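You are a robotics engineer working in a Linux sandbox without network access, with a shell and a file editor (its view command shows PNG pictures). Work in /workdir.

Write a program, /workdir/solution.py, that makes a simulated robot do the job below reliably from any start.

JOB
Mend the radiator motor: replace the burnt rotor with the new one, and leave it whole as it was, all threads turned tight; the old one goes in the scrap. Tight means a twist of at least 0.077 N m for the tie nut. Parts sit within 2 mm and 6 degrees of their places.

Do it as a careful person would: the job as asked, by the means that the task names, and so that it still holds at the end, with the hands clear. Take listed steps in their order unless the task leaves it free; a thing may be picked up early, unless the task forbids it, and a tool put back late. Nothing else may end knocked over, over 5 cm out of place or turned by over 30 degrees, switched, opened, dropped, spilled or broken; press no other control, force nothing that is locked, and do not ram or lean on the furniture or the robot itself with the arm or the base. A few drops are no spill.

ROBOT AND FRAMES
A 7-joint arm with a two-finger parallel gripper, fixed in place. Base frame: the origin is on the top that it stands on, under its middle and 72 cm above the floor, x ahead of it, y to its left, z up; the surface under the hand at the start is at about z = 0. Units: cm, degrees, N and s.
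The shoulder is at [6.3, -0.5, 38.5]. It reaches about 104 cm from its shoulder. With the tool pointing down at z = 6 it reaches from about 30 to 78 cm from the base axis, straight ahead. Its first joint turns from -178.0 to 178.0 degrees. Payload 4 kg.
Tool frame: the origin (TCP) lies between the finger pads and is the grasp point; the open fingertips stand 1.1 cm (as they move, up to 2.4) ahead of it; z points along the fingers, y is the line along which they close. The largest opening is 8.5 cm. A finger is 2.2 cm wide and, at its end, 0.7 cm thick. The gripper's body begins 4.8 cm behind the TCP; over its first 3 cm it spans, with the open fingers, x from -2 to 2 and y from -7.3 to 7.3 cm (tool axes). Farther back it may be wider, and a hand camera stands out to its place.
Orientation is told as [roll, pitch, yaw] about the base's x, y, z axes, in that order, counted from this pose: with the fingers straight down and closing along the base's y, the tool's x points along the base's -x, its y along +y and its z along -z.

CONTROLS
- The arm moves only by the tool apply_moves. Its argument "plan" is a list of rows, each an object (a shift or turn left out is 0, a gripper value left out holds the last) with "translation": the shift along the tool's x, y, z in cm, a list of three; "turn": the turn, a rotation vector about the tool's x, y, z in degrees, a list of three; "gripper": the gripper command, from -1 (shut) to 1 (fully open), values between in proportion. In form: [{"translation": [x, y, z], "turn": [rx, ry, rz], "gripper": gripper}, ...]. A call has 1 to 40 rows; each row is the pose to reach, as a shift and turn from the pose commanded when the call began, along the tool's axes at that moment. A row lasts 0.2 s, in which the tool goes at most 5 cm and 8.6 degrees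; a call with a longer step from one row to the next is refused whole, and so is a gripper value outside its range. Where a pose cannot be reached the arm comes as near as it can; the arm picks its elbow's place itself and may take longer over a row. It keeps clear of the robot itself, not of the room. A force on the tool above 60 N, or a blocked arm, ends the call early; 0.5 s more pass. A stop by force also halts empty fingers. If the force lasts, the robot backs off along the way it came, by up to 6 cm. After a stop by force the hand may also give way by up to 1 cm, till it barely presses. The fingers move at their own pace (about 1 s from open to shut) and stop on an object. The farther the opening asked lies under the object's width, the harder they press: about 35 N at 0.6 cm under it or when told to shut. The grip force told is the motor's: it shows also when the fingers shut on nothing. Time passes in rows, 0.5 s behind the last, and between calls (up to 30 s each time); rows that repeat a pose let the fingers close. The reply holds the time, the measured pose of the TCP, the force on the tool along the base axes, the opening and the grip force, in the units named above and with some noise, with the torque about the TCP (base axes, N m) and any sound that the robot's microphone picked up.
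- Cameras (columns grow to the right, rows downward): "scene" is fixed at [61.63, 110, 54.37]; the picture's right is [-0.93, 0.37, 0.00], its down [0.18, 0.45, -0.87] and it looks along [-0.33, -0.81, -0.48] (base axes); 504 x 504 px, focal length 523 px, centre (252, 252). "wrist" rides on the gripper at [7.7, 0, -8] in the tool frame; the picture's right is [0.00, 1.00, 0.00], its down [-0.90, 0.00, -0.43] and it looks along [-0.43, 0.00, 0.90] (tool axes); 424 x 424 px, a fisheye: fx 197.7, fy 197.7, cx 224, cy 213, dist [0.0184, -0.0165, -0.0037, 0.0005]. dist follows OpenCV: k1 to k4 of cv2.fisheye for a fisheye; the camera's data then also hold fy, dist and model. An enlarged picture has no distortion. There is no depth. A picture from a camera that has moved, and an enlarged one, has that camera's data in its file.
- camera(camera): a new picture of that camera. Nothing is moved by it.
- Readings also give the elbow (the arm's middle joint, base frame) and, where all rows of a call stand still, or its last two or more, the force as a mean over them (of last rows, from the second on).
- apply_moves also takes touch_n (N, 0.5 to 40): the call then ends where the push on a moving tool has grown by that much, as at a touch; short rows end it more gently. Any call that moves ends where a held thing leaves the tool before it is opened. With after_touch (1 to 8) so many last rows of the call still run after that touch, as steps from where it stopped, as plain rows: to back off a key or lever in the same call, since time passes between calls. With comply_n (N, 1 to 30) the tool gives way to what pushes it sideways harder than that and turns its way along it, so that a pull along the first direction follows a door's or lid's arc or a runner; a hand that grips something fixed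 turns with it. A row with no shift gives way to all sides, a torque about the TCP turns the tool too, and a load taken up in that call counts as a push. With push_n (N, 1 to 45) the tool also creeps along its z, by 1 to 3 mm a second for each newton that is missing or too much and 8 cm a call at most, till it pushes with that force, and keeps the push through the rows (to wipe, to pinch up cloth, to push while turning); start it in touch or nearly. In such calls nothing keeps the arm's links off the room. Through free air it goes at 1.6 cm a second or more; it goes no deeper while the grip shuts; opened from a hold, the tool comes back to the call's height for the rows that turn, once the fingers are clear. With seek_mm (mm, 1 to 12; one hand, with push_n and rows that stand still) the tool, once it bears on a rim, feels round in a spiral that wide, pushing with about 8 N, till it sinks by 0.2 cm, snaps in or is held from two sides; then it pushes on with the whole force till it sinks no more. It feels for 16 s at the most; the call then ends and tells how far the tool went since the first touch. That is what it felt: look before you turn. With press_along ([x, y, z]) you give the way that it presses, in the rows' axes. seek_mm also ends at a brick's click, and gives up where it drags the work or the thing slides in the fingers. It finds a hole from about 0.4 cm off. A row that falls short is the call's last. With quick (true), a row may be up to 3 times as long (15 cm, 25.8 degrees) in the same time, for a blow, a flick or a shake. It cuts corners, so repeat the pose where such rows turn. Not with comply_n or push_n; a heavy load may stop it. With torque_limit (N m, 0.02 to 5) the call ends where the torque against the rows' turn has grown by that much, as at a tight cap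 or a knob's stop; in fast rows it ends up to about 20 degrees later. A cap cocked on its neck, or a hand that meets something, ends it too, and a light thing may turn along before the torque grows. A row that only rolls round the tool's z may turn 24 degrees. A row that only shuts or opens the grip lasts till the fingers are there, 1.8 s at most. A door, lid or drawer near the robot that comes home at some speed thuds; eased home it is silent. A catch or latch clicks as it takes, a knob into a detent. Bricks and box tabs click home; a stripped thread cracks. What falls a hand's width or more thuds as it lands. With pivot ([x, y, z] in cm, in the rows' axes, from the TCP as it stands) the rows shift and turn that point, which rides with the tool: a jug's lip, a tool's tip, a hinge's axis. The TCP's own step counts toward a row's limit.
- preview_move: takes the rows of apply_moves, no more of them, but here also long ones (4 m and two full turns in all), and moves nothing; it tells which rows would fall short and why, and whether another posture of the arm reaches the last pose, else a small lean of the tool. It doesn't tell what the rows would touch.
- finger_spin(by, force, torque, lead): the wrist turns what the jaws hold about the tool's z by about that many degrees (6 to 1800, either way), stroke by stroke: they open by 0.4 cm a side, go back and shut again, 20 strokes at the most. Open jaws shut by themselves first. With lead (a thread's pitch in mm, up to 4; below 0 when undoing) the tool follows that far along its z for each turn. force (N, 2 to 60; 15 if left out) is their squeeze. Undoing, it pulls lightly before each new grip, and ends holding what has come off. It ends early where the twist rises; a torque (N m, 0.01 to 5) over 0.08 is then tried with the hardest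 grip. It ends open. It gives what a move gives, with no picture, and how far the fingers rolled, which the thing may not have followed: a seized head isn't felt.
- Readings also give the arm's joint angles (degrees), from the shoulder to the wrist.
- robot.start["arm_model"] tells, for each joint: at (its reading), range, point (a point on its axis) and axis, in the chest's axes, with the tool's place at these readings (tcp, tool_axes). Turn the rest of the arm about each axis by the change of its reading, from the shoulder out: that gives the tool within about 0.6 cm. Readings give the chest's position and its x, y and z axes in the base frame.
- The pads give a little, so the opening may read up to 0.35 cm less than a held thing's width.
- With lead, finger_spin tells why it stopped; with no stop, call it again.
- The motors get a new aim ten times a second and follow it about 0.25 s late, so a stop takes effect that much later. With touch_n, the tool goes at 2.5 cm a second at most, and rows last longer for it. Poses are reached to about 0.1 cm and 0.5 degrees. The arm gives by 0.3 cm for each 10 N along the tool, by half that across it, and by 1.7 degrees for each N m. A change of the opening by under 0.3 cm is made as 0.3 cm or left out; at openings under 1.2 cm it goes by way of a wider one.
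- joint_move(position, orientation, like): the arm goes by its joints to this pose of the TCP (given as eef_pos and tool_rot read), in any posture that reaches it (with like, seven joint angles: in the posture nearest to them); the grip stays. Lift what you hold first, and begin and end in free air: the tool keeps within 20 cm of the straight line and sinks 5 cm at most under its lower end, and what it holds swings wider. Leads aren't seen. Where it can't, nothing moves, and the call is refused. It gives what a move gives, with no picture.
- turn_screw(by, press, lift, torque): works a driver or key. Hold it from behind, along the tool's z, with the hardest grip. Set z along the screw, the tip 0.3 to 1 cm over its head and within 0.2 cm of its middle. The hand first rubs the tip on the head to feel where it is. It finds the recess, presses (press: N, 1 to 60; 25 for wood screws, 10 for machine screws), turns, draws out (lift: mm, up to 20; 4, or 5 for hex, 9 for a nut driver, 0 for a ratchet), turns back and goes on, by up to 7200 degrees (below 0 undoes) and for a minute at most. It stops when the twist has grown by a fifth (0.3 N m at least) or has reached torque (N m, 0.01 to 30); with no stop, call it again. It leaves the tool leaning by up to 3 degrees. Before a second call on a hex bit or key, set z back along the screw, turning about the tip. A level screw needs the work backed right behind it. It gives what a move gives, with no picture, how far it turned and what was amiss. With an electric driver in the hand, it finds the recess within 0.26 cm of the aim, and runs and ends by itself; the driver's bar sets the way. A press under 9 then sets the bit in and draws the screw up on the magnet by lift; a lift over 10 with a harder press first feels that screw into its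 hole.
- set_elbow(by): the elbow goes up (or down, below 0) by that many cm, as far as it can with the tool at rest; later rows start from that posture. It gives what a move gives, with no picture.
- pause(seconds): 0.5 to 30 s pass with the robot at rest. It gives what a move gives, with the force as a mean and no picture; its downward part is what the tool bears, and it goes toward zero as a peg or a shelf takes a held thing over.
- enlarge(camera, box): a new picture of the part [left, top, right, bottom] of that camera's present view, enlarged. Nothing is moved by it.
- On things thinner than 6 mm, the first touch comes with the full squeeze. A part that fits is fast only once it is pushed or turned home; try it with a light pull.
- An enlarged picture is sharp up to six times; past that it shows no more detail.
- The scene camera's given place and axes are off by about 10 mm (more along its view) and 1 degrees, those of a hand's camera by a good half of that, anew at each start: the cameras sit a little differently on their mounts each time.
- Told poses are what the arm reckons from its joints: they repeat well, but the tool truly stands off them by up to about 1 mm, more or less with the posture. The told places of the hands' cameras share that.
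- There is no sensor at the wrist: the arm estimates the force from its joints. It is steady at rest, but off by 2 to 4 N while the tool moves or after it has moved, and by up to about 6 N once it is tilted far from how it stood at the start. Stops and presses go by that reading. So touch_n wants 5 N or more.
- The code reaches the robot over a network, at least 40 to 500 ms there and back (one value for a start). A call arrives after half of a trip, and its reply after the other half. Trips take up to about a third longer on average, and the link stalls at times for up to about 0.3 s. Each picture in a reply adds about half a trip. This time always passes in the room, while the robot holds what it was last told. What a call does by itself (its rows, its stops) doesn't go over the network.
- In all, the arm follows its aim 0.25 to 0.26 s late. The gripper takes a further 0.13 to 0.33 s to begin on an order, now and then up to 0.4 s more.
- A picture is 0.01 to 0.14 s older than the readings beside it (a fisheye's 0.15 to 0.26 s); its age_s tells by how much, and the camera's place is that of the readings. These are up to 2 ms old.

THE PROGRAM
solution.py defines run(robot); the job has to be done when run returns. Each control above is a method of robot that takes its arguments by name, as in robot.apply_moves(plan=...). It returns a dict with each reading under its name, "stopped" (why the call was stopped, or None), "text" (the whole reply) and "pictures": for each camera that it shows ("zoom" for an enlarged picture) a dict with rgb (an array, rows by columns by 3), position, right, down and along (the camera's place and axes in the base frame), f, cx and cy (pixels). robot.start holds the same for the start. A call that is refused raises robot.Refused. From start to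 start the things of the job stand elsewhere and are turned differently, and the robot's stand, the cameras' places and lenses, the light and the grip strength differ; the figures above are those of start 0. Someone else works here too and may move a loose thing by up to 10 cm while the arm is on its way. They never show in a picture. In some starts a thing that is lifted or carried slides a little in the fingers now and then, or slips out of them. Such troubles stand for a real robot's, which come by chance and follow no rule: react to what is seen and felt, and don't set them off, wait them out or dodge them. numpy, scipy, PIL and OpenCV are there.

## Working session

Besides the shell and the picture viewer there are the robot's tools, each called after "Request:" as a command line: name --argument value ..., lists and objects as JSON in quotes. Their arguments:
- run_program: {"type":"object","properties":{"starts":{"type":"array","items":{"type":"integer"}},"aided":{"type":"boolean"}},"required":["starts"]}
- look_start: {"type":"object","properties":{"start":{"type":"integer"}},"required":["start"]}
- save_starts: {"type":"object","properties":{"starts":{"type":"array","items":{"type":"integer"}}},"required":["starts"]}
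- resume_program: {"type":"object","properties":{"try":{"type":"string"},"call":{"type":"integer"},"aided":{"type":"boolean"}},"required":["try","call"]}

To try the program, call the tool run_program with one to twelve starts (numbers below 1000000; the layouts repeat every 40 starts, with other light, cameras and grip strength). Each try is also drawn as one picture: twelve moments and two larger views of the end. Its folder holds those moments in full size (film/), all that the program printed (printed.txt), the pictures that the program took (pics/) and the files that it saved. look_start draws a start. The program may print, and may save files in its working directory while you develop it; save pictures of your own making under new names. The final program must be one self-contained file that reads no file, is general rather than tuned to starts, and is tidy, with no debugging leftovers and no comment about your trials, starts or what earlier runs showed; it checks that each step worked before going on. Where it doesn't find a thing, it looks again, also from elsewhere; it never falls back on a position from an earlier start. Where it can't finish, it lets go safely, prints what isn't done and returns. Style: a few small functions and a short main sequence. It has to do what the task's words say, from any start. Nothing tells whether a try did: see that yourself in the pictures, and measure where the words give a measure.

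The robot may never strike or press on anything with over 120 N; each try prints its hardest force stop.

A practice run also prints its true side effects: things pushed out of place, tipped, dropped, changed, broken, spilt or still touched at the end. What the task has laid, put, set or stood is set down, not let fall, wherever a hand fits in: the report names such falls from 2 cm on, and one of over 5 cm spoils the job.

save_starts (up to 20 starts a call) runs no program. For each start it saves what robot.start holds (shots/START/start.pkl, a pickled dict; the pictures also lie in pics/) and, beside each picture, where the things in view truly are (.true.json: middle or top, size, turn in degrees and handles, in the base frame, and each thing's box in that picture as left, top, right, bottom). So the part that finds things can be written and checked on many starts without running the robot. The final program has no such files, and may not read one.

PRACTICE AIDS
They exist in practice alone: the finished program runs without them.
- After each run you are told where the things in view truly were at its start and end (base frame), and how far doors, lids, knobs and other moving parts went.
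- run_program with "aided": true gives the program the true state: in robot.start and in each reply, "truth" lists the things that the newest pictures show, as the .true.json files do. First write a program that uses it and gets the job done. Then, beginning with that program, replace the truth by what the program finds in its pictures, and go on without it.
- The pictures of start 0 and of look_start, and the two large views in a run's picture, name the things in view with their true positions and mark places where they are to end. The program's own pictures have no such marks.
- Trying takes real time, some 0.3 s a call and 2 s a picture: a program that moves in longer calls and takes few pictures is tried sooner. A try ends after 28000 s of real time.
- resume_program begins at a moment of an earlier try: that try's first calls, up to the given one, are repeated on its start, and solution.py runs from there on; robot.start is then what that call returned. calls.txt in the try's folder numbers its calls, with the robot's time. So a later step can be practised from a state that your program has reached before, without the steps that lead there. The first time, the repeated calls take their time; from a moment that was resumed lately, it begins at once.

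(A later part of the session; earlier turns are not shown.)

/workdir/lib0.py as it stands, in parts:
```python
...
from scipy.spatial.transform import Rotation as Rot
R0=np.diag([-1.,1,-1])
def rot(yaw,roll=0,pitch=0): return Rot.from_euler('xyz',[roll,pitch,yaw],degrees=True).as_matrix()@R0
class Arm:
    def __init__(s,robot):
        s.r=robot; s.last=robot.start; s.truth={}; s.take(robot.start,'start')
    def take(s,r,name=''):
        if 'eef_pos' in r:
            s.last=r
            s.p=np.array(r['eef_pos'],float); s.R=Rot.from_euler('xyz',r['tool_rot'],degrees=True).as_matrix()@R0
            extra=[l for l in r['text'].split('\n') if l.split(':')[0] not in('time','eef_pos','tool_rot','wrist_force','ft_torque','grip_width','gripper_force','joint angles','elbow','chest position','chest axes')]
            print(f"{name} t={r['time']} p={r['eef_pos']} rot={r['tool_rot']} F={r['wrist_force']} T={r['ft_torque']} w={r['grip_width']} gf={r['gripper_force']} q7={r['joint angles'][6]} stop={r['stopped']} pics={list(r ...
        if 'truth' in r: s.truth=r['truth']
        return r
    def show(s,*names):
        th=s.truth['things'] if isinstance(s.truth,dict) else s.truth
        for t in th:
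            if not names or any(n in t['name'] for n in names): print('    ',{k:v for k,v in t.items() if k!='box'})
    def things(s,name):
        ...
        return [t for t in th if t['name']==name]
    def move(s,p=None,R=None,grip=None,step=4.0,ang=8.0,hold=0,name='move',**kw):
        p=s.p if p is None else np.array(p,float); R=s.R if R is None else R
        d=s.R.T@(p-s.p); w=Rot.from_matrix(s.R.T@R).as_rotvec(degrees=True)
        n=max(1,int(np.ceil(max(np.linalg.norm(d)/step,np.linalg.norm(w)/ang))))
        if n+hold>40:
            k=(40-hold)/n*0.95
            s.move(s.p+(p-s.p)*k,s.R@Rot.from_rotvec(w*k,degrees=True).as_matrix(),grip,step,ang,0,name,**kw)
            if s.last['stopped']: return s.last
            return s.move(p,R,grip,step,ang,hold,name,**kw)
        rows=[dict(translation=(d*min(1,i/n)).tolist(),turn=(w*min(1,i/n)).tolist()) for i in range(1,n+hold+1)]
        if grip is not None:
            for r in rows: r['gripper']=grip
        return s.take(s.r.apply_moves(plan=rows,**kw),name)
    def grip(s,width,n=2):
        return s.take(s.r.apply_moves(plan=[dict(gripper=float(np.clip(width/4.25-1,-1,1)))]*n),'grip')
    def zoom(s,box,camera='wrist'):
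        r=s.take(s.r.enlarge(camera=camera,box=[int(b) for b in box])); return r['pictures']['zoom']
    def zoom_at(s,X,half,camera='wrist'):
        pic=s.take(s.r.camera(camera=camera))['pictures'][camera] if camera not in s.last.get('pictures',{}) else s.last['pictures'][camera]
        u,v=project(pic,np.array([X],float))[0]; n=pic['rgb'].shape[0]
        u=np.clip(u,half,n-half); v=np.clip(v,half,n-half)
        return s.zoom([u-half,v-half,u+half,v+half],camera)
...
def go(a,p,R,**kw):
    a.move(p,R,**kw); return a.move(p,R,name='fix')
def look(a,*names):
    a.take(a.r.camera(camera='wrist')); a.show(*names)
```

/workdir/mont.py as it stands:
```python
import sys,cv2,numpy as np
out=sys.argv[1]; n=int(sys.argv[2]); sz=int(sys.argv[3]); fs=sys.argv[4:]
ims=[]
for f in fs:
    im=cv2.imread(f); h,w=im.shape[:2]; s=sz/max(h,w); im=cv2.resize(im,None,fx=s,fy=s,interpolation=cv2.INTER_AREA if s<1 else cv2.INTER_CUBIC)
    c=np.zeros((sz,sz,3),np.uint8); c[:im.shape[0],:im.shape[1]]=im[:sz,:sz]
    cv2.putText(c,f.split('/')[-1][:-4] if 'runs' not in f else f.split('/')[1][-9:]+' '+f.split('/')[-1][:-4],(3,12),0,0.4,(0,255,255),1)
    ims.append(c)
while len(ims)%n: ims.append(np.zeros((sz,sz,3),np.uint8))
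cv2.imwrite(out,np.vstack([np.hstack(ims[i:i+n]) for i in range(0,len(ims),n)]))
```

Request:
resume_program --try "runs/006_start0" --call 48 --aided true

```text
start 0: the program ran to its end; ended at 420 s after 98 calls; force stops 0; side effects: none; picture: runs/007_start0/film.png
truly, at the start (base frame, cm): new rotor middle [29.2, 14.9, 5.5], turned 69.0 degrees; brush plate middle [28.0, 39.0, 10.1], turned 90.0 degrees; end cover middle [28.0, 39.0, 11.7], turned 90.0 degrees; tie nut middle [28.0, 33.3, 12.8], turned 90.0 degrees; tie nut middle [28.0, 44.7, 12.8], turned 90.0 degrees; scrap top [32.0, 63.0, 0.4], turned 90.0 degrees; old pulley middle [29.2, 14.9, 1.7], turned 69.0 degrees
truly, at the end (base frame, cm): new rotor middle [29.2, 14.9, 5.5], turned 69.0 degrees; brush plate middle [28.0, 39.0, 10.1], turned 90.0 degrees; white spacer middle [28.0, 39.0, 11.3], turned 90.0 degrees; end cover middle [40.5, 17.0, 2.1], turned 90.0 degrees; tie nut middle [40.1, 32.9, 0.5], turned -60.0 degrees; tie nut middle [40.0, 37.9, 0.5], turned -120.0 degrees; burnt rotor middle [28.0, 39.0, 7.1], turned 90.0 degrees; scrap top [32.0, 63.0, 0.4], turned 90.0 degrees; leaflet middle [6.7, 37.3, 13.3], turned 99.0 degrees; old pulley middle [29.2, 14.9, 1.7], turned 69.0 degrees; scrap tray middle [32.0, 63.0, 2.0], turned 90.0 degrees; old pulley middle [11.0, 66.0, 1.7], turned 90.0 degrees
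'tilt': 0, 'foot_top_z': [0.0, 1.0]}
     {'name': 'burnt rotor', 'centre': [28.0, 39.0, 7.1], 'size': [7.6, 7.6, 11.0], 'yaw': 90.0, 'tilt': 0, 'foot_top_z': [1.6, 12.6]}
     {'name': 'scrap', 'top': [32.0, 63.0, 0.4], 'size': [16.4, 13.4], 'yaw': 90.0}
     {'name': 'old pulley', 'centre': [29.2, 14.9, 1.7], 'size': [10.4, 10.4, 3.3], 'yaw': 69.0, 'tilt': 0, 'foot_top_z': [0.0, 3.3]}
     {'name': 'leaflet', 'centre': [6.7, 37.3, 13.3], 'size': [42.0, 19.3, 26.5], 'yaw': 99.0, 'tilt': 0, 'foot_top_z': [0.0, 26.5]}
move t=419.2 p=[28.05, 39.0, 16.93] rot=[-0.3, 0.0, -0.1] F=[0.2, -0.5, -0.3] T=[0.29, -0.17, 0.01] w=5.05 gf=0.0 q7=76.0 stop=None pics=[] ["joints allow a turn about the tool's z of: [350.0, -110.0]"]
fix t=419.9 p=[28.02, 39.02, 17.04] rot=[0.0, 0.0, 0.0] F=[0.5, -0.4, -0.8] T=[0.15, -0.11, -0.01] w=5.05 gf=0.1 q7=76.0 stop=None pics=[] ["joints allow a turn about the tool's z of: [350.0, -110.0]"]
     {'name': 'new rotor', 'centre': [29.2, 14.9, 5.5], 'size': [7.6, 7.6, 11.0], 'yaw': 69.0, 'tilt': 0, 'foot_top_z': [0.0, 11.0]}
     {'name': 'brush plate', 'centre': [28.0, 39.0, 10.1], 'size': [13.3, 9.2, 1.6], 'yaw': 90.0, 'tilt': 0, 'foot_top_z': [9.3, 10.9]}
     {'name': 'white spacer', 'centre': [28.0, 39.0, 11.3], 'size': [1.8, 1.8, 1.0], 'yaw': 90.0, 'tilt': 0, 'foot_top_z': [10.8, 11.8]}
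     {'name': 'end cover', 'centre': [40.5, 17.0, 2.1], 'size': [13.3, 9.2, 4.2], 'yaw': 90.0, 'tilt': 0, 'foot_top_z': [0.0, 4.2]}
     {'name': 'tie nut', 'centre': [40.1, 32.9, 0.5], 'size': [1.2, 1.4, 1.0], 'yaw': -60.0, 'tilt': 0, 'foot_top_z': [0.0, 1.0]}
     {'name': 'tie nut', 'centre': [40.0, 37.9, 0.5], 'size': [1.2, 1.4, 1.0], 'yaw': -120.0, 'tilt': 0, 'foot_top_z': [0.0, 1.0]}
     {'name': 'burnt rotor', 'centre': [28.0, 39.0, 7.1], 'size': [7.6, 7.6, 11.0], 'yaw': 90.0, 'tilt': 0, 'foot_top_z': [1.6, 12.6]}
     {'name': 'scrap', 'top': [32.0, 63.0, 0.4], 'size': [16.4, 13.4], 'yaw': 90.0}
     {'name': 'leaflet', 'centre': [6.7, 37.3, 13.3], 'size': [42.0, 19.3, 26.5], 'yaw': 99.0, 'tilt': 0, 'foot_top_z': [0.0, 26.5]}
     {'name': 'old pulley', 'centre': [29.2, 14.9, 1.7], 'size': [10.4, 10.4, 3.3], 'yaw': 69.0, 'tilt': 0, 'foot_top_z': [0.0, 3.3]}
     {'name': 'scrap tray', 'centre': [32.0, 63.0, 2.0], 'size': [17.0, 14.0, 4.0], 'yaw': 90.0, 'tilt': 0, 'foot_top_z': [0.0, 4.0]}
     {'name': 'old pulley', 'centre': [11.0, 66.0, 1.7], 'size': [10.4, 10.4, 3.3], 'yaw': 90.0, 'tilt': 0, 'foot_top_z': [0.0, 3.3]}
129.91880583763123
```

```bash
cd /workdir; grep -v "^     {" runs/007_start0/printed.txt | sed -e 's/ pics=.*joints allow.*//' -e 's/T=\[[^]]*\]//' | awk 'NR<26 || NR>56' | cut -c1-170;  python3 mont.py v/a.png 3 504 $(ls runs/007_start0/pics/*zoom*.png | tail -9)
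```

```text
start t=247.5 p=[27.97, 33.36, 18.26] rot=[-0.3, 0.5, 89.8] F=[-0.6, 0.3, -0.8]  w=1.22 gf=35.4 q7=162.1 stop=None pics=['zoom'] ['6.00 times; it has an f, cx and cy of i
 t=248.6 p=[27.96, 33.35, 18.24] rot=[-0.3, 0.5, 89.8] F=[-0.6, 0.2, -0.9]  w=1.22 gf=34.7 q7=162.0 stop=None pics=[] ['mean force: [-0.62, 0.27, -0.9]']
move t=250.0 p=[40.03, 33.0, 19.06] rot=[0.4, 0.0, 90.0] F=[-0.7, -0.4, -0.5]  w=1.22 gf=34.3 q7=175.5 stop=None
move t=251.5 p=[40.02, 33.01, 3.93] rot=[-0.2, 0.0, 90.0] F=[-0.1, 0.2, -0.1]  w=1.22 gf=35.0 q7=167.3 stop=None
move t=253.4 p=[40.07, 32.97, 2.76] rot=[-0.2, 0.0, 90.0] F=[-0.5, -0.9, -0.2]  w=1.22 gf=34.3 q7=166.8 stop=stopped in row 7: the force on the tool changed by as much as
grip t=254.8 p=[40.07, 32.97, 2.76] rot=[-0.2, 0.0, 89.9] F=[-0.4, -0.7, -0.7]  w=2.39 gf=0.0 q7=166.8 stop=None
move t=255.5 p=[40.04, 33.04, 6.1] rot=[-0.3, 0.0, 90.0] F=[-0.1, -1.1, -1.9]  w=2.39 gf=0.1 q7=168.2 stop=None
move t=257.2 p=[40.04, 33.0, 18.93] rot=[0.4, 0.1, 90.5] F=[0.0, 0.0, -1.3]  w=2.39 gf=0.0 q7=175.6 stop=None
move t=260.2 p=[28.12, 44.82, 17.99] rot=[-0.2, -0.2, -0.4] F=[-0.7, -0.9, -1.0]  w=2.39 gf=0.1 q7=76.7 stop=None
fix t=260.9 p=[27.89, 44.61, 17.97] rot=[0.3, 0.1, 0.2] F=[0.0, -1.1, -1.1]  w=2.39 gf=0.1 q7=76.9 stop=None
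move t=262.1 p=[27.97, 44.73, 14.99] rot=[0.3, 0.1, 0.1] F=[0.4, -1.2, -0.9]  w=2.39 gf=0.1 q7=75.5 stop=None
fix t=262.8 p=[28.1, 44.67, 14.98] rot=[-0.4, -0.2, -0.4] F=[-0.1, -0.9, -0.5]  w=2.39 gf=0.1 q7=75.2 stop=None
9.27571177482605
roll t=264.8 p=[28.09, 44.75, 15.07] rot=[0.0, -0.3, -120.3] F=[-0.6, -1.6, -1.1]  w=2.39 gf=0.1 q7=17.5 stop=None
grip t=266.1 p=[28.05, 44.77, 15.04] rot=[-0.1, -0.3, -120.1] F=[-1.7, -1.0, -1.4]  w=1.22 gf=35.1 q7=17.6 stop=None
roll t=270.4 p=[28.02, 44.67, 15.12] rot=[0.2, 0.0, 116.4] F=[-8.2, 0.6, -0.9]  w=1.22 gf=34.4 q7=175.5 stop=None
grip t=272.1 p=[28.05, 44.66, 15.12] rot=[0.2, -0.1, 116.7] F=[0.0, -0.3, -0.4]  w=2.2 gf=0.0 q7=175.8 stop=None
roll t=276.0 p=[28.03, 44.69, 15.1] rot=[0.4, -0.2, -124.0] F=[-2.0, 0.2, -0.7]  w=2.2 gf=0.1 q7=17.0 stop=None
move t=276.8 p=[28.08, 44.7, 15.03] rot=[-0.3, -0.2, -120.1] F=[0.0, 0.2, -1.1]  w=2.2 gf=0.0 q7=20.7 stop=None
20.586188316345215 [81.5, 45.6, 29.4, 95.3, -29.0, 47.2, 20.7]
grip t=278.1 p=[28.03, 44.74, 15.05] rot=[-0.4, -0.2, -120.1] F=[-1.7, 0.9, -0.6]  w=1.22 gf=34.9 q7=20.7 stop=None
roll t=282.8 p=[27.98, 44.67, 15.13] rot=[0.1, -0.4, 116.4] F=[-5.4, -0.6, -0.9]  w=1.22 gf=34.9 q7=175.4 stop=None
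grip t=284.2 p=[28.02, 44.67, 15.13] rot=[0.1, -0.5, 116.5] F=[-0.4, -0.4, -0.5]  w=2.2 gf=0.1 q7=175.6 stop=None
roll t=288.2 p=[28.12, 44.6, 15.09] rot=[-0.3, 0.1, -123.6] F=[-1.1, -0.5, -1.3]  w=2.2 gf=0.0 q7=12.9 stop=None
move t=289.0 p=[28.02, 44.67, 15.1] rot=[0.2, -0.2, -120.2] F=[-0.9, -0.7, -0.1]  w=2.2 gf=0.0 q7=14.7 stop=None
grip t=349.7 p=[27.98, 44.72, 15.49] rot=[0.2, 0.1, -119.9] F=[-2.0, 0.5, -2.1]  w=1.22 gf=34.4 q7=23.9 stop=None
roll t=354.1 p=[27.98, 44.71, 15.55] rot=[-0.2, -0.1, 116.4] F=[-3.5, 3.1, -0.8]  w=1.22 gf=34.7 q7=175.3 stop=None
grip t=356.1 p=[27.99, 44.7, 15.55] rot=[-0.2, -0.1, 116.6] F=[-0.7, -0.3, -1.2]  w=2.2 gf=0.1 q7=175.5 stop=None
roll t=360.1 p=[28.0, 44.71, 15.48] rot=[0.3, 0.0, -123.7] F=[-0.8, -0.7, -1.2]  w=2.2 gf=0.1 q7=16.9 stop=None
move t=360.9 p=[28.04, 44.63, 15.56] rot=[0.2, 0.0, -120.0] F=[-0.5, -0.4, -1.2]  w=2.2 gf=0.0 q7=19.7 stop=None
85.06433296203613 [82.0, 44.9, 29.5, 95.5, -27.9, 47.2, 19.7]
spin t=386.9 p=[28.04, 44.69, 16.19] rot=[0.0, -0.3, 90.2] F=[0.1, -0.3, -2.0]  w=1.22 gf=34.5 q7=169.7 stop=it has come off its thread and is still held pics=[] ['finger
102.38393521308899
move t=387.6 p=[28.01, 44.7, 19.21] rot=[-0.1, -0.3, 90.2] F=[0.4, 0.0, -1.0]  w=1.22 gf=34.9 q7=169.9 stop=None
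move t=389.1 p=[39.96, 38.02, 18.93] rot=[0.1, -0.4, 90.2] F=[-1.7, 0.0, -1.7]  w=1.22 gf=34.8 q7=175.4 stop=None
move t=390.6 p=[40.06, 37.92, 3.98] rot=[-0.1, 0.6, 89.7] F=[-0.7, 0.1, -0.7]  w=1.22 gf=34.4 q7=168.9 stop=None
move t=392.7 p=[40.0, 37.96, 2.52] rot=[0.3, 0.0, 90.2] F=[-1.9, -0.5, -0.6]  w=1.22 gf=35.1 q7=169.3 stop=stopped in row 7: the force on the tool changed by as much as w
grip t=394.2 p=[40.0, 37.96, 2.51] rot=[0.3, 0.0, 90.2] F=[-1.7, -0.2, -1.0]  w=2.39 gf=0.1 q7=169.3 stop=None
move t=396.0 p=[39.87, 37.97, 19.05] rot=[-0.4, -0.1, 89.7] F=[-0.4, -0.5, -1.6]  w=2.39 gf=0.0 q7=174.7 stop=None
grip t=397.6 p=[39.86, 37.98, 18.98] rot=[-0.3, -0.1, 89.8] F=[0.1, -1.0, -1.9]  w=5.02 gf=0.0 q7=174.9 stop=None
move t=400.7 p=[28.02, 38.98, 19.04] rot=[-0.1, 0.0, -0.1] F=[0.0, -1.6, -1.0]  w=5.02 gf=0.2 q7=77.4 stop=None
fix t=401.4 p=[28.04, 38.99, 18.95] rot=[-0.1, 0.0, 0.0] F=[-0.4, -1.8, -0.2]  w=5.02 gf=0.0 q7=77.5 stop=None
move t=403.3 p=[27.92, 39.03, 14.86] rot=[-0.1, 0.1, 0.0] F=[-0.2, -1.2, -0.3]  w=5.02 gf=0.0 q7=74.3 stop=None
fix t=404.1 p=[28.05, 38.97, 15.02] rot=[0.4, -0.2, 0.0] F=[-0.3, -1.0, -0.8]  w=5.02 gf=0.0 q7=74.1 stop=None
grip t=405.6 p=[28.04, 38.96, 15.01] rot=[0.4, -0.2, 0.0] F=[-0.3, -1.6, -0.4]  w=3.0 gf=35.1 q7=74.1 stop=None
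move t=408.7 p=[28.09, 39.06, 20.98] rot=[0.0, 0.0, 0.0] F=[-1.7, 0.2, -3.3]  w=3.0 gf=34.8 q7=79.3 stop=None
move t=411.0 p=[40.48, 16.96, 20.98] rot=[-0.2, 0.1, 0.1] F=[-1.1, 0.1, -2.7]  w=3.0 gf=34.6 q7=106.8 stop=None
move t=412.5 p=[40.46, 17.1, 6.43] rot=[0.0, 0.1, 0.1] F=[0.2, -0.6, -1.6]  w=3.0 gf=35.3 q7=88.9 stop=None
move t=414.3 p=[40.62, 17.11, 5.43] rot=[0.1, 0.0, 0.0] F=[-0.5, -1.1, -0.1]  w=3.0 gf=34.6 q7=87.8 stop=stopped in row 6: the force on the tool changed by as much as was
grip t=415.8 p=[40.57, 17.03, 5.44] rot=[0.1, 0.0, 0.0] F=[-0.1, -1.4, 0.1]  w=5.05 gf=0.0 q7=87.7 stop=None
move t=417.2 p=[40.43, 17.03, 19.0] rot=[0.2, -0.1, 0.1] F=[-0.8, -0.6, -2.5]  w=5.05 gf=0.0 q7=105.0 stop=None
move t=419.2 p=[28.05, 39.0, 16.93] rot=[-0.3, 0.0, -0.1] F=[0.2, -0.5, -0.3]  w=5.05 gf=0.0 q7=76.0 stop=None
fix t=419.9 p=[28.02, 39.02, 17.04] rot=[0.0, 0.0, 0.0] F=[0.5, -0.4, -0.8]  w=5.05 gf=0.1 q7=76.0 stop=None
129.91880583763123
```

View /workdir/v/a.png

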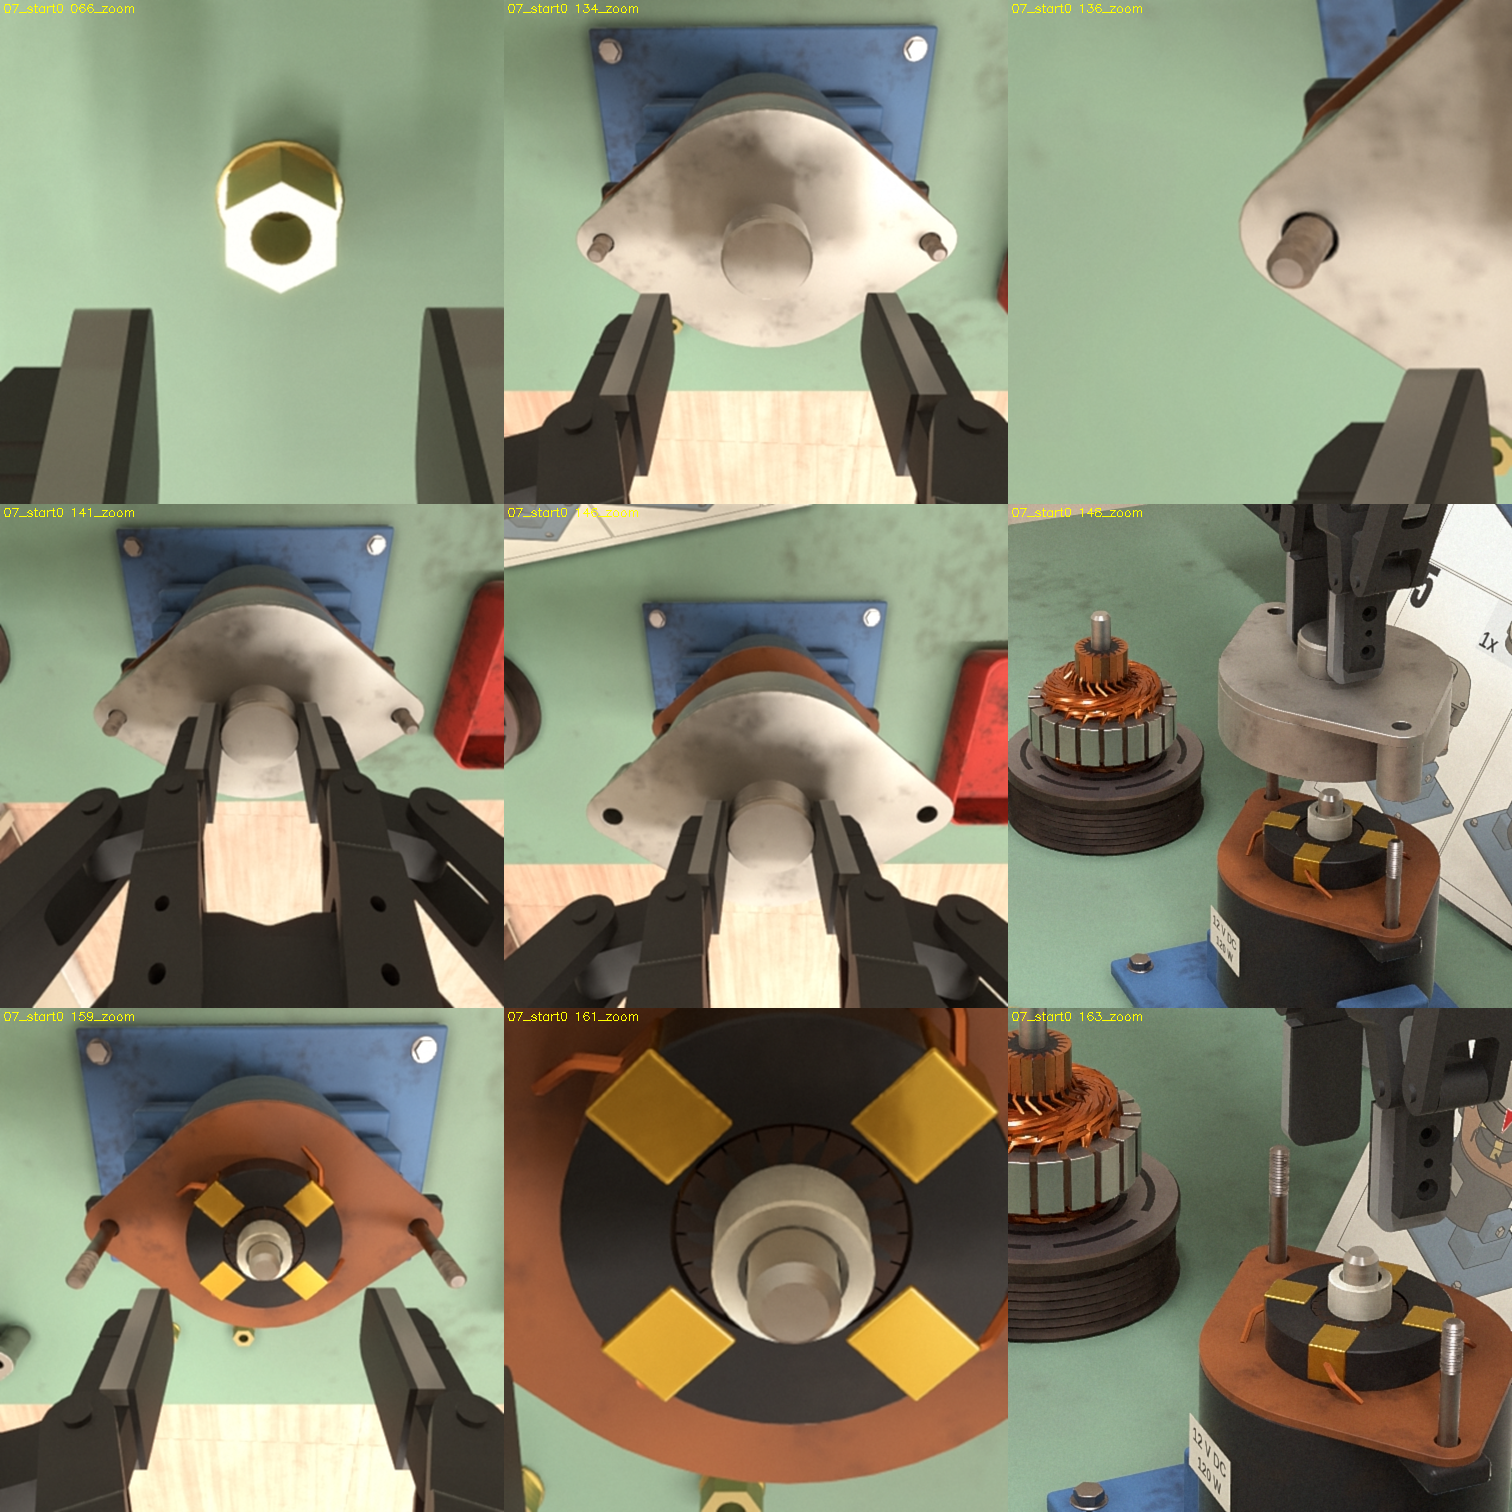

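```bash
cd /workdir; tail -1 runs/007_start0/calls.txt; cat > e4.py <<'E'
def run(robot):
    a=Arm(robot); t0=time.time()
    def raw(d,n=1,hold=0,name='',**kw):
        d=np.array(d,float)*[-1,1,-1]
        rows=[dict(translation=(d*min(1,i/n)).tolist()) for i in range(1,n+hold+1)]
        a.take(robot.apply_moves(plan=rows,**kw),name or f'raw {(d*[-1,1,-1]).tolist()} n{n} h{hold}')
    def P(s=1): a.take(robot.pause(seconds=s),'  pause')
    P();P()
    raw([0,0,5],2);P();P();raw([0,0,0]);raw([0,0,0])
    raw([10,0,0],3);P();P();raw([0,0,0])
    raw([-10,0,0],3,5);P();P()
    raw([0,10,0],10,5);P()
    raw([0,-10,0],10,5);P()
    for k in range(4): raw([0.03,0,0],1,2)
    for k in range(4): raw([-0.03,0,0],1,2)
    for k in range(3): raw([0,0.1,0],1,2)
    for k in range(3): raw([0,-0.1,0],1,2)
    for k in range(4): raw([0,0,-1],4,1)
    for k in range(4): raw([0,0,1],4,1,touch_n=8)
    P()
E
cat lib0.py e4.py > solution.py; cat > pr.sh <<'E'
grep -v "^     {" $1/printed.txt | sed -e 's/ pics=.*joints allow.*//' -e 's/T=\[[^]]*\]//' -e 's/ stop=None//' -e 's/ pics=\[\]//' | cut -c1-${2:-170}
E
```

```text
146 420.4 s enlarge
```

Request:
resume_program --try "runs/007_start0" --call 146 --aided true

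```text
start 0: the program ran to its end; ended at 479 s after 41 calls; force stops 0; side effects: none; picture: runs/008_start0/film.png
truly, at the start (base frame, cm): new rotor middle [29.2, 14.9, 5.5], turned 69.0 degrees; brush plate middle [28.0, 39.0, 10.1], turned 90.0 degrees; end cover middle [28.0, 39.0, 11.7], turned 90.0 degrees; tie nut middle [28.0, 33.3, 12.8], turned 90.0 degrees; tie nut middle [28.0, 44.7, 12.8], turned 90.0 degrees; scrap top [32.0, 63.0, 0.4], turned 90.0 degrees; old pulley middle [29.2, 14.9, 1.7], turned 69.0 degrees
truly, at the end (base frame, cm): new rotor middle [29.2, 14.9, 5.5], turned 69.0 degrees; brush plate middle [28.0, 39.0, 10.1], turned 90.0 degrees; white spacer middle [28.0, 39.0, 11.3], turned 90.0 degrees; end cover middle [40.5, 17.1, 2.1], turned 90.0 degrees; tie nut middle [40.1, 32.9, 0.5], turned -60.0 degrees; tie nut middle [40.0, 38.0, 0.5], turned -120.0 degrees; burnt rotor middle [28.0, 39.0, 7.1], turned 90.0 degrees; scrap top [32.0, 63.0, 0.4], turned 90.0 degrees; leaflet middle [6.7, 37.3, 13.3], turned 99.0 degrees; old pulley middle [29.2, 14.9, 1.7], turned 69.0 degrees; scrap tray middle [32.0, 63.0, 2.0], turned 90.0 degrees; old pulley middle [11.0, 66.0, 1.7], turned 90.0 degrees
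110.0]"]
raw [0.0, -0.1, 0.0] n1 h2 t=464.3 p=[28.08, 39.09, 22.12] rot=[0.1, 0.0, 0.0] F=[0.3, -0.2, -1.9] T=[0.23, 0.08, 0.05] w=5.05 gf=0.0 q7=80.1 stop=None pics=[] ['mean force: [0.27, -0.26, -2.04]', "joints allow a turn about the tool's z of: [350.0, -110.0]"]
raw [0.0, -0.1, 0.0] n1 h2 t=465.4 p=[28.05, 38.99, 22.15] rot=[0.1, 0.0, 0.0] F=[-0.4, -0.2, -1.2] T=[0.26, -0.02, 0.01] w=5.05 gf=0.0 q7=80.1 stop=None pics=[] ['mean force: [-0.32, -0.31, -1.23]', "joints allow a turn about the tool's z of: [350.0, -110.0]"]
raw [0.0, 0.0, -1.0] n4 h1 t=467.0 p=[28.03, 38.98, 21.17] rot=[0.1, 0.1, 0.0] F=[-0.4, 0.3, 0.1] T=[-0.02, -0.11, 0.01] w=5.05 gf=0.1 q7=79.4 stop=None pics=[] ["joints allow a turn about the tool's z of: [350.0, -110.0]"]
raw [0.0, 0.0, -1.0] n4 h1 t=468.5 p=[28.06, 38.92, 20.16] rot=[0.1, 0.1, 0.0] F=[-0.9, -1.3, -0.3] T=[0.28, -0.21, 0.14] w=5.05 gf=0.0 q7=78.8 stop=None pics=[] ["joints allow a turn about the tool's z of: [350.0, -110.0]"]
raw [0.0, 0.0, -1.0] n4 h1 t=470.1 p=[28.03, 39.0, 19.15] rot=[0.1, 0.1, 0.0] F=[0.7, -1.3, 0.2] T=[0.25, 0.01, -0.02] w=5.05 gf=0.1 q7=77.3 stop=None pics=[] ["joints allow a turn about the tool's z of: [350.0, -110.0]"]
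raw [0.0, 0.0, -1.0] n4 h1 t=471.6 p=[28.02, 39.02, 18.16] rot=[0.1, 0.1, 0.0] F=[-0.3, -0.4, -1.4] T=[0.23, -0.09, 0.1] w=5.05 gf=0.1 q7=76.6 stop=None pics=[] ["joints allow a turn about the tool's z of: [350.0, -110.0]"]
raw [0.0, 0.0, 1.0] n4 h1 t=473.1 p=[28.11, 39.02, 19.16] rot=[0.2, 0.0, 0.0] F=[0.0, -0.7, -2.2] T=[0.15, -0.33, -0.13] w=5.05 gf=0.2 q7=77.5 stop=None pics=[] ["joints allow a turn about the tool's z of: [350.0, -110.0]"]
raw [0.0, 0.0, 1.0] n4 h1 t=474.7 p=[28.06, 39.02, 20.13] rot=[0.2, 0.0, 0.0] F=[0.2, -0.1, -1.7] T=[0.2, 0.02, -0.03] w=5.05 gf=0.0 q7=78.2 stop=None pics=[] ["joints allow a turn about the tool's z of: [350.0, -110.0]"]
raw [0.0, 0.0, 1.0] n4 h1 t=476.2 p=[28.0, 38.99, 21.16] rot=[0.2, 0.0, 0.0] F=[-0.8, 0.5, -1.7] T=[-0.03, -0.12, -0.14] w=5.05 gf=0.0 q7=78.9 stop=None pics=[] ["joints allow a turn about the tool's z of: [350.0, -110.0]"]
raw [0.0, 0.0, 1.0] n4 h1 t=477.8 p=[28.04, 38.99, 22.15] rot=[0.2, 0.0, 0.0] F=[-0.4, 0.5, -2.1] T=[-0.06, -0.01, -0.1] w=5.05 gf=0.1 q7=79.7 stop=None pics=[] ["joints allow a turn about the tool's z of: [350.0, -110.0]"]
  pause t=479.4 p=[28.03, 38.98, 22.13] rot=[0.1, 0.0, 0.0] F=[-0.5, 0.4, -2.1] T=[-0.04, -0.03, -0.11] w=5.05 gf=0.0 q7=79.7 stop=None pics=[] ['mean force: [-0.47, 0.43, -2.15]']
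```

```bash
cd /workdir; sh pr.sh runs/008_start0 | sed 's/ w=.*//'
```

```text
start t=420.1 p=[28.04, 38.96, 17.16] rot=[0.0, 0.1, -0.2] F=[-0.2, -1.3, -0.4] 
  pause t=421.7 p=[28.04, 38.96, 17.15] rot=[0.0, 0.2, -0.2] F=[-0.1, -1.3, -0.5] 
  pause t=423.3 p=[28.04, 38.96, 17.15] rot=[0.0, 0.2, -0.2] F=[-0.2, -1.3, -0.5] 
raw [0.0, 0.0, 5.0] n2 h0 t=424.2 p=[28.07, 38.95, 22.17] rot=[0.2, 0.1, -0.2] F=[0.4, 0.4, -1.8] 
  pause t=425.8 p=[28.07, 38.94, 22.12] rot=[0.0, 0.2, -0.2] F=[0.4, 0.2, -1.6] 
  pause t=427.3 p=[28.07, 38.94, 22.13] rot=[0.0, 0.2, -0.2] F=[0.3, 0.1, -1.6] 
raw [0.0, 0.0, 0.0] n1 h0 t=428.1 p=[28.07, 38.94, 22.13] rot=[0.0, 0.2, -0.2] F=[0.3, 0.3, -1.6] 
raw [0.0, 0.0, 0.0] n1 h0 t=428.8 p=[28.07, 38.94, 22.13] rot=[0.0, 0.2, -0.2] F=[0.4, 0.2, -1.7] 
raw [10.0, 0.0, 0.0] n3 h0 t=430.0 p=[38.07, 38.93, 22.07] rot=[0.2, 0.3, -0.1] F=[0.0, -0.2, -0.8] 
  pause t=431.5 p=[38.06, 39.01, 22.16] rot=[0.2, 0.0, 0.0] F=[-0.6, -0.6, -1.1] 
  pause t=433.1 p=[38.06, 39.01, 22.16] rot=[0.2, 0.0, 0.0] F=[-0.6, -0.5, -1.1] 
raw [0.0, 0.0, 0.0] n1 h0 t=433.8 p=[38.06, 39.01, 22.16] rot=[0.2, 0.0, 0.0] F=[-0.6, -0.5, -1.1] 
raw [-10.0, 0.0, 0.0] n3 h5 t=436.1 p=[28.05, 38.96, 22.15] rot=[0.1, 0.1, 0.0] F=[0.0, -0.2, -1.6] 
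  pause t=437.6 p=[28.05, 38.96, 22.15] rot=[0.1, 0.0, 0.0] F=[-0.1, -0.2, -1.7] 
  pause t=439.2 p=[28.05, 38.96, 22.15] rot=[0.1, 0.0, 0.0] F=[0.0, -0.3, -1.5] 
raw [0.0, 10.0, 0.0] n10 h5 t=442.7 p=[27.98, 48.97, 22.19] rot=[0.1, 0.0, 0.0] F=[0.6, -1.3, -0.6] 
  pause t=444.3 p=[27.99, 48.97, 22.19] rot=[0.1, 0.1, 0.0] F=[0.5, -1.4, -0.5] 
raw [0.0, -10.0, 0.0] n10 h5 t=447.8 p=[28.04, 39.01, 22.16] rot=[0.1, 0.1, 0.0] F=[0.4, 0.0, -2.0] 
  pause t=449.4 p=[28.04, 39.01, 22.17] rot=[0.1, 0.0, 0.0] F=[0.3, 0.1, -1.9] 
raw [0.03, 0.0, 0.0] n1 h2 t=450.5 p=[28.04, 39.01, 22.16] rot=[0.1, 0.0, 0.0] F=[0.3, 0.0, -1.9] 
raw [0.03, 0.0, 0.0] n1 h2 t=451.7 p=[28.12, 38.97, 22.14] rot=[0.1, 0.1, 0.0] F=[-0.3, -0.1, -1.8] 
raw [0.03, 0.0, 0.0] n1 h2 t=452.8 p=[28.12, 38.97, 22.14] rot=[0.1, 0.0, 0.0] F=[-0.3, -0.1, -1.7] 
raw [0.03, 0.0, 0.0] n1 h2 t=453.9 p=[28.12, 38.97, 22.14] rot=[0.1, 0.0, 0.0] F=[-0.4, -0.1, -1.7] 
raw [-0.03, 0.0, 0.0] n1 h2 t=455.1 p=[28.12, 38.97, 22.14] rot=[0.1, 0.0, 0.0] F=[-0.4, 0.0, -1.7] 
raw [-0.03, 0.0, 0.0] n1 h2 t=456.2 p=[28.12, 38.97, 22.14] rot=[0.1, 0.0, 0.0] F=[-0.4, -0.1, -1.7] 
raw [-0.03, 0.0, 0.0] n1 h2 t=457.4 p=[28.12, 38.97, 22.14] rot=[0.1, 0.0, 0.0] F=[-0.4, 0.0, -1.7] 
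raw [-0.03, 0.0, 0.0] n1 h2 t=458.5 p=[28.0, 38.99, 22.15] rot=[0.1, 0.0, 0.0] F=[0.2, -0.6, -1.4] 
raw [0.0, 0.1, 0.0] n1 h2 t=459.7 p=[28.05, 39.09, 22.14] rot=[0.1, 0.1, 0.0] F=[-0.3, -1.5, -1.9] 
raw [0.0, 0.1, 0.0] n1 h2 t=460.8 p=[28.1, 39.18, 22.13] rot=[0.1, 0.1, 0.0] F=[-0.2, -1.6, -2.5] 
raw [0.0, 0.1, 0.0] n1 h2 t=462.0 p=[28.04, 39.31, 22.13] rot=[0.1, 0.1, 0.0] F=[0.1, -1.3, -2.2] 
raw [0.0, -0.1, 0.0] n1 h2 t=463.1 p=[28.08, 39.16, 22.12] rot=[0.1, 0.0, 0.0] F=[0.4, -0.4, -2.0] 
raw [0.0, -0.1, 0.0] n1 h2 t=464.3 p=[28.08, 39.09, 22.12] rot=[0.1, 0.0, 0.0] F=[0.3, -0.2, -1.9] 
raw [0.0, -0.1, 0.0] n1 h2 t=465.4 p=[28.05, 38.99, 22.15] rot=[0.1, 0.0, 0.0] F=[-0.4, -0.2, -1.2] 
raw [0.0, 0.0, -1.0] n4 h1 t=467.0 p=[28.03, 38.98, 21.17] rot=[0.1, 0.1, 0.0] F=[-0.4, 0.3, 0.1] 
raw [0.0, 0.0, -1.0] n4 h1 t=468.5 p=[28.06, 38.92, 20.16] rot=[0.1, 0.1, 0.0] F=[-0.9, -1.3, -0.3] 
raw [0.0, 0.0, -1.0] n4 h1 t=470.1 p=[28.03, 39.0, 19.15] rot=[0.1, 0.1, 0.0] F=[0.7, -1.3, 0.2] 
raw [0.0, 0.0, -1.0] n4 h1 t=471.6 p=[28.02, 39.02, 18.16] rot=[0.1, 0.1, 0.0] F=[-0.3, -0.4, -1.4] 
raw [0.0, 0.0, 1.0] n4 h1 t=473.1 p=[28.11, 39.02, 19.16] rot=[0.2, 0.0, 0.0] F=[0.0, -0.7, -2.2] 
raw [0.0, 0.0, 1.0] n4 h1 t=474.7 p=[28.06, 39.02, 20.13] rot=[0.2, 0.0, 0.0] F=[0.2, -0.1, -1.7] 
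raw [0.0, 0.0, 1.0] n4 h1 t=476.2 p=[28.0, 38.99, 21.16] rot=[0.2, 0.0, 0.0] F=[-0.8, 0.5, -1.7] 
raw [0.0, 0.0, 1.0] n4 h1 t=477.8 p=[28.04, 38.99, 22.15] rot=[0.2, 0.0, 0.0] F=[-0.4, 0.5, -2.1] 
  pause t=479.4 p=[28.03, 38.98, 22.13] rot=[0.1, 0.0, 0.0] F=[-0.5, 0.4, -2.1] 
```

```bash
cd /workdir; python3 - <<'E'
s=open('lib0.py').read()
s=s.replace("R0=np.diag","import builtins\ndef print(*a):\n    with open('log.txt','a') as f: builtins.print(*a,file=f)\nR0=np.diag",1)
s=s.replace("s.take(robot.start,'start')","s.take(robot.start,'start'); s.sync()\n    def sync(s): s.cp=s.p.copy(); s.cR=s.R.copy()")
a=s.index("    def move(s,"); b=s.index("    def grip(")
s=s[:a]+'''    def move(s,p=None,R=None,grip=None,step=4.0,ang=8.0,hold=0,name='move',**kw):
        p=s.cp if p is None else np.array(p,float); R=s.cR if R is None else R
        d=s.cR.T@(p-s.cp); w=Rot.from_matrix(s.cR.T@R).as_rotvec(degrees=True)
        n=max(1,int(np.ceil(max(np.linalg.norm(d)/step,np.linalg.norm(w)/ang))))
        if n+hold>40:
            k=(40-hold)/n*0.95
            s.move(s.cp+(p-s.cp)*k,s.cR@Rot.from_rotvec(w*k,degrees=True).as_matrix(),grip,step,ang,0,name,**kw)
            if s.last['stopped']: return s.last
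            return s.move(p,R,grip,step,ang,hold,name,**kw)
        rows=[dict(translation=(d*min(1,i/n)).tolist(),turn=(w*min(1,i/n)).tolist()) for i in range(1,n+hold+1)]
        if grip is not None:
            for r in rows: r['gripper']=grip
        r=s.take(s.r.apply_moves(plan=rows,**kw),name)
        if r['stopped'] or 'push_n' in kw or 'comply_n' in kw or np.linalg.norm(s.p-p)>1: s.sync()
        else: s.cp=p.copy(); s.cR=R.copy()
        return r
'''+s[b:]
s=s.replace("""    a.move(p,R,**kw); return a.move(p,R,name='fix')""","""    a.move(p,R,hold=4,**kw)
    for k in range(2):
        if np.linalg.norm(a.p-p)<0.06 and Rot.from_matrix(a.R.T@R).magnitude()<0.004: break
        a.sync(); a.move(p,R,name='fix',hold=4)""")
s=s.replace("if not names or any(n in t['name'] for n in names): print('    ',{k:v for k,v in t.items() if k!='box'})","if not names or any(n in t['name'] for n in names): print('    >',t['name'],t.get('centre'),'yaw',t.get('yaw'),'tilt',t.get('tilt'),t.get('foot_top_z'))")
open('lib0.py','w').write(s)
E
cat > pr.sh <<'E'
cat $(find $1 -name log.txt) | sed -e 's/, "joints allow[^"]*"//' -e 's/"joints allow[^"]*"//' -e 's/T=\[[^]]*\]//' -e 's/ stop=None//' -e 's/ pics=\[\]//' -e 's/ \[\]$//' -e "s/\['mean force[^']*'\]//" | cut -c1-${2:-170}
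E
cat > e5.py <<'E'
def run(robot):
    a=Arm(robot); t0=time.time()
    M=np.array([28,39,0.]); Z=np.array([0,0,1.])
    a.grip(3.2)
    go(a,M+13.5*Z,rot(0),step=1); a.grip(0); a.zoom_at(M+11.3*Z,35)
    a.move(M+19*Z,step=1); look(a,'spacer'); a.zoom_at(M+16.8*Z,35)
    a.move([40,43,19]); a.move([40,43,4]); a.move([40,43,2],step=0.3,touch_n=6); a.grip(3.2); a.move([40,43,7]); a.zoom_at([40,43,.5],35); a.move([40,43,19])
    a.grip(7.4); go(a,M+17*Z,rot(0)); a.zoom_at(M+10*Z,90)
    go(a,M+11.9*Z,rot(0),step=1); a.grip(0); a.zoom_at(M+10*Z,120); a.zoom_at(M+11*Z,42,'scene')
    a.move(M+18*Z,step=0.5); look(a,'brush'); a.zoom_at(M+16*Z,120)
    a.move(M+20*Z); a.move([36,1,20]); a.move([36,1,4]); a.move([36,1,1.8],step=0.3,touch_n=6); a.grip(7.4); a.move([36,1,9]); a.zoom_at([36,1,.5],90); a.move([36,1,20])
    a.grip(4.5); go(a,M+17*Z,rot(0)); a.zoom_at(M+10*Z,90);  a.zoom_at(M+10*Z,42,'scene')
    go(a,M+11.8*Z,rot(0),step=1); a.grip(0); a.zoom_at(M+10*Z,90)
    for z in (12.5,13.5,15,17,19,21,26): a.move(M+z*Z,step=0.5,hold=3)
    look(a,'rotor'); a.zoom_at(M+20*Z,90); a.zoom_at(M+16*Z,60,'scene')
    print(time.time()-t0)
E
cat lib0.py e5.py > solution.py
```

```text
(no output)
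```

Request:
resume_program --try "runs/007_start0" --call 146 --aided true

```text
start 0: the program ran to its end; ended at 493 s after 69 calls; force stops 0; side effects: fm burnt is still touched; picture: runs/009_start0/film.png
truly, at the start (base frame, cm): new rotor middle [29.2, 14.9, 5.5], turned 69.0 degrees; brush plate middle [28.0, 39.0, 10.1], turned 90.0 degrees; end cover middle [28.0, 39.0, 11.7], turned 90.0 degrees; tie nut middle [28.0, 33.3, 12.8], turned 90.0 degrees; tie nut middle [28.0, 44.7, 12.8], turned 90.0 degrees; scrap top [32.0, 63.0, 0.4], turned 90.0 degrees; old pulley middle [29.2, 14.9, 1.7], turned 69.0 degrees
truly, at the end (base frame, cm): new rotor middle [29.2, 14.9, 5.5], turned 69.0 degrees; brush plate middle [36.1, 1.0, 0.8], turned 90.0 degrees; white spacer middle [40.0, 43.0, 0.5], turned 90.0 degrees; end cover middle [40.5, 17.1, 2.1], turned 90.0 degrees; tie nut middle [40.1, 32.9, 0.5], turned -60.0 degrees; tie nut middle [40.0, 38.0, 0.5], turned -120.0 degrees; burnt rotor middle [28.1, 39.0, 21.3], turned 90.0 degrees; scrap top [32.0, 63.0, 0.4], turned 90.0 degrees; leaflet middle [6.7, 37.3, 13.3], turned 99.0 degrees; old pulley middle [29.2, 14.9, 1.7], turned 69.0 degrees; scrap tray middle [32.0, 63.0, 2.0], turned 90.0 degrees; old pulley middle [11.0, 66.0, 1.7], turned 90.0 degrees
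```

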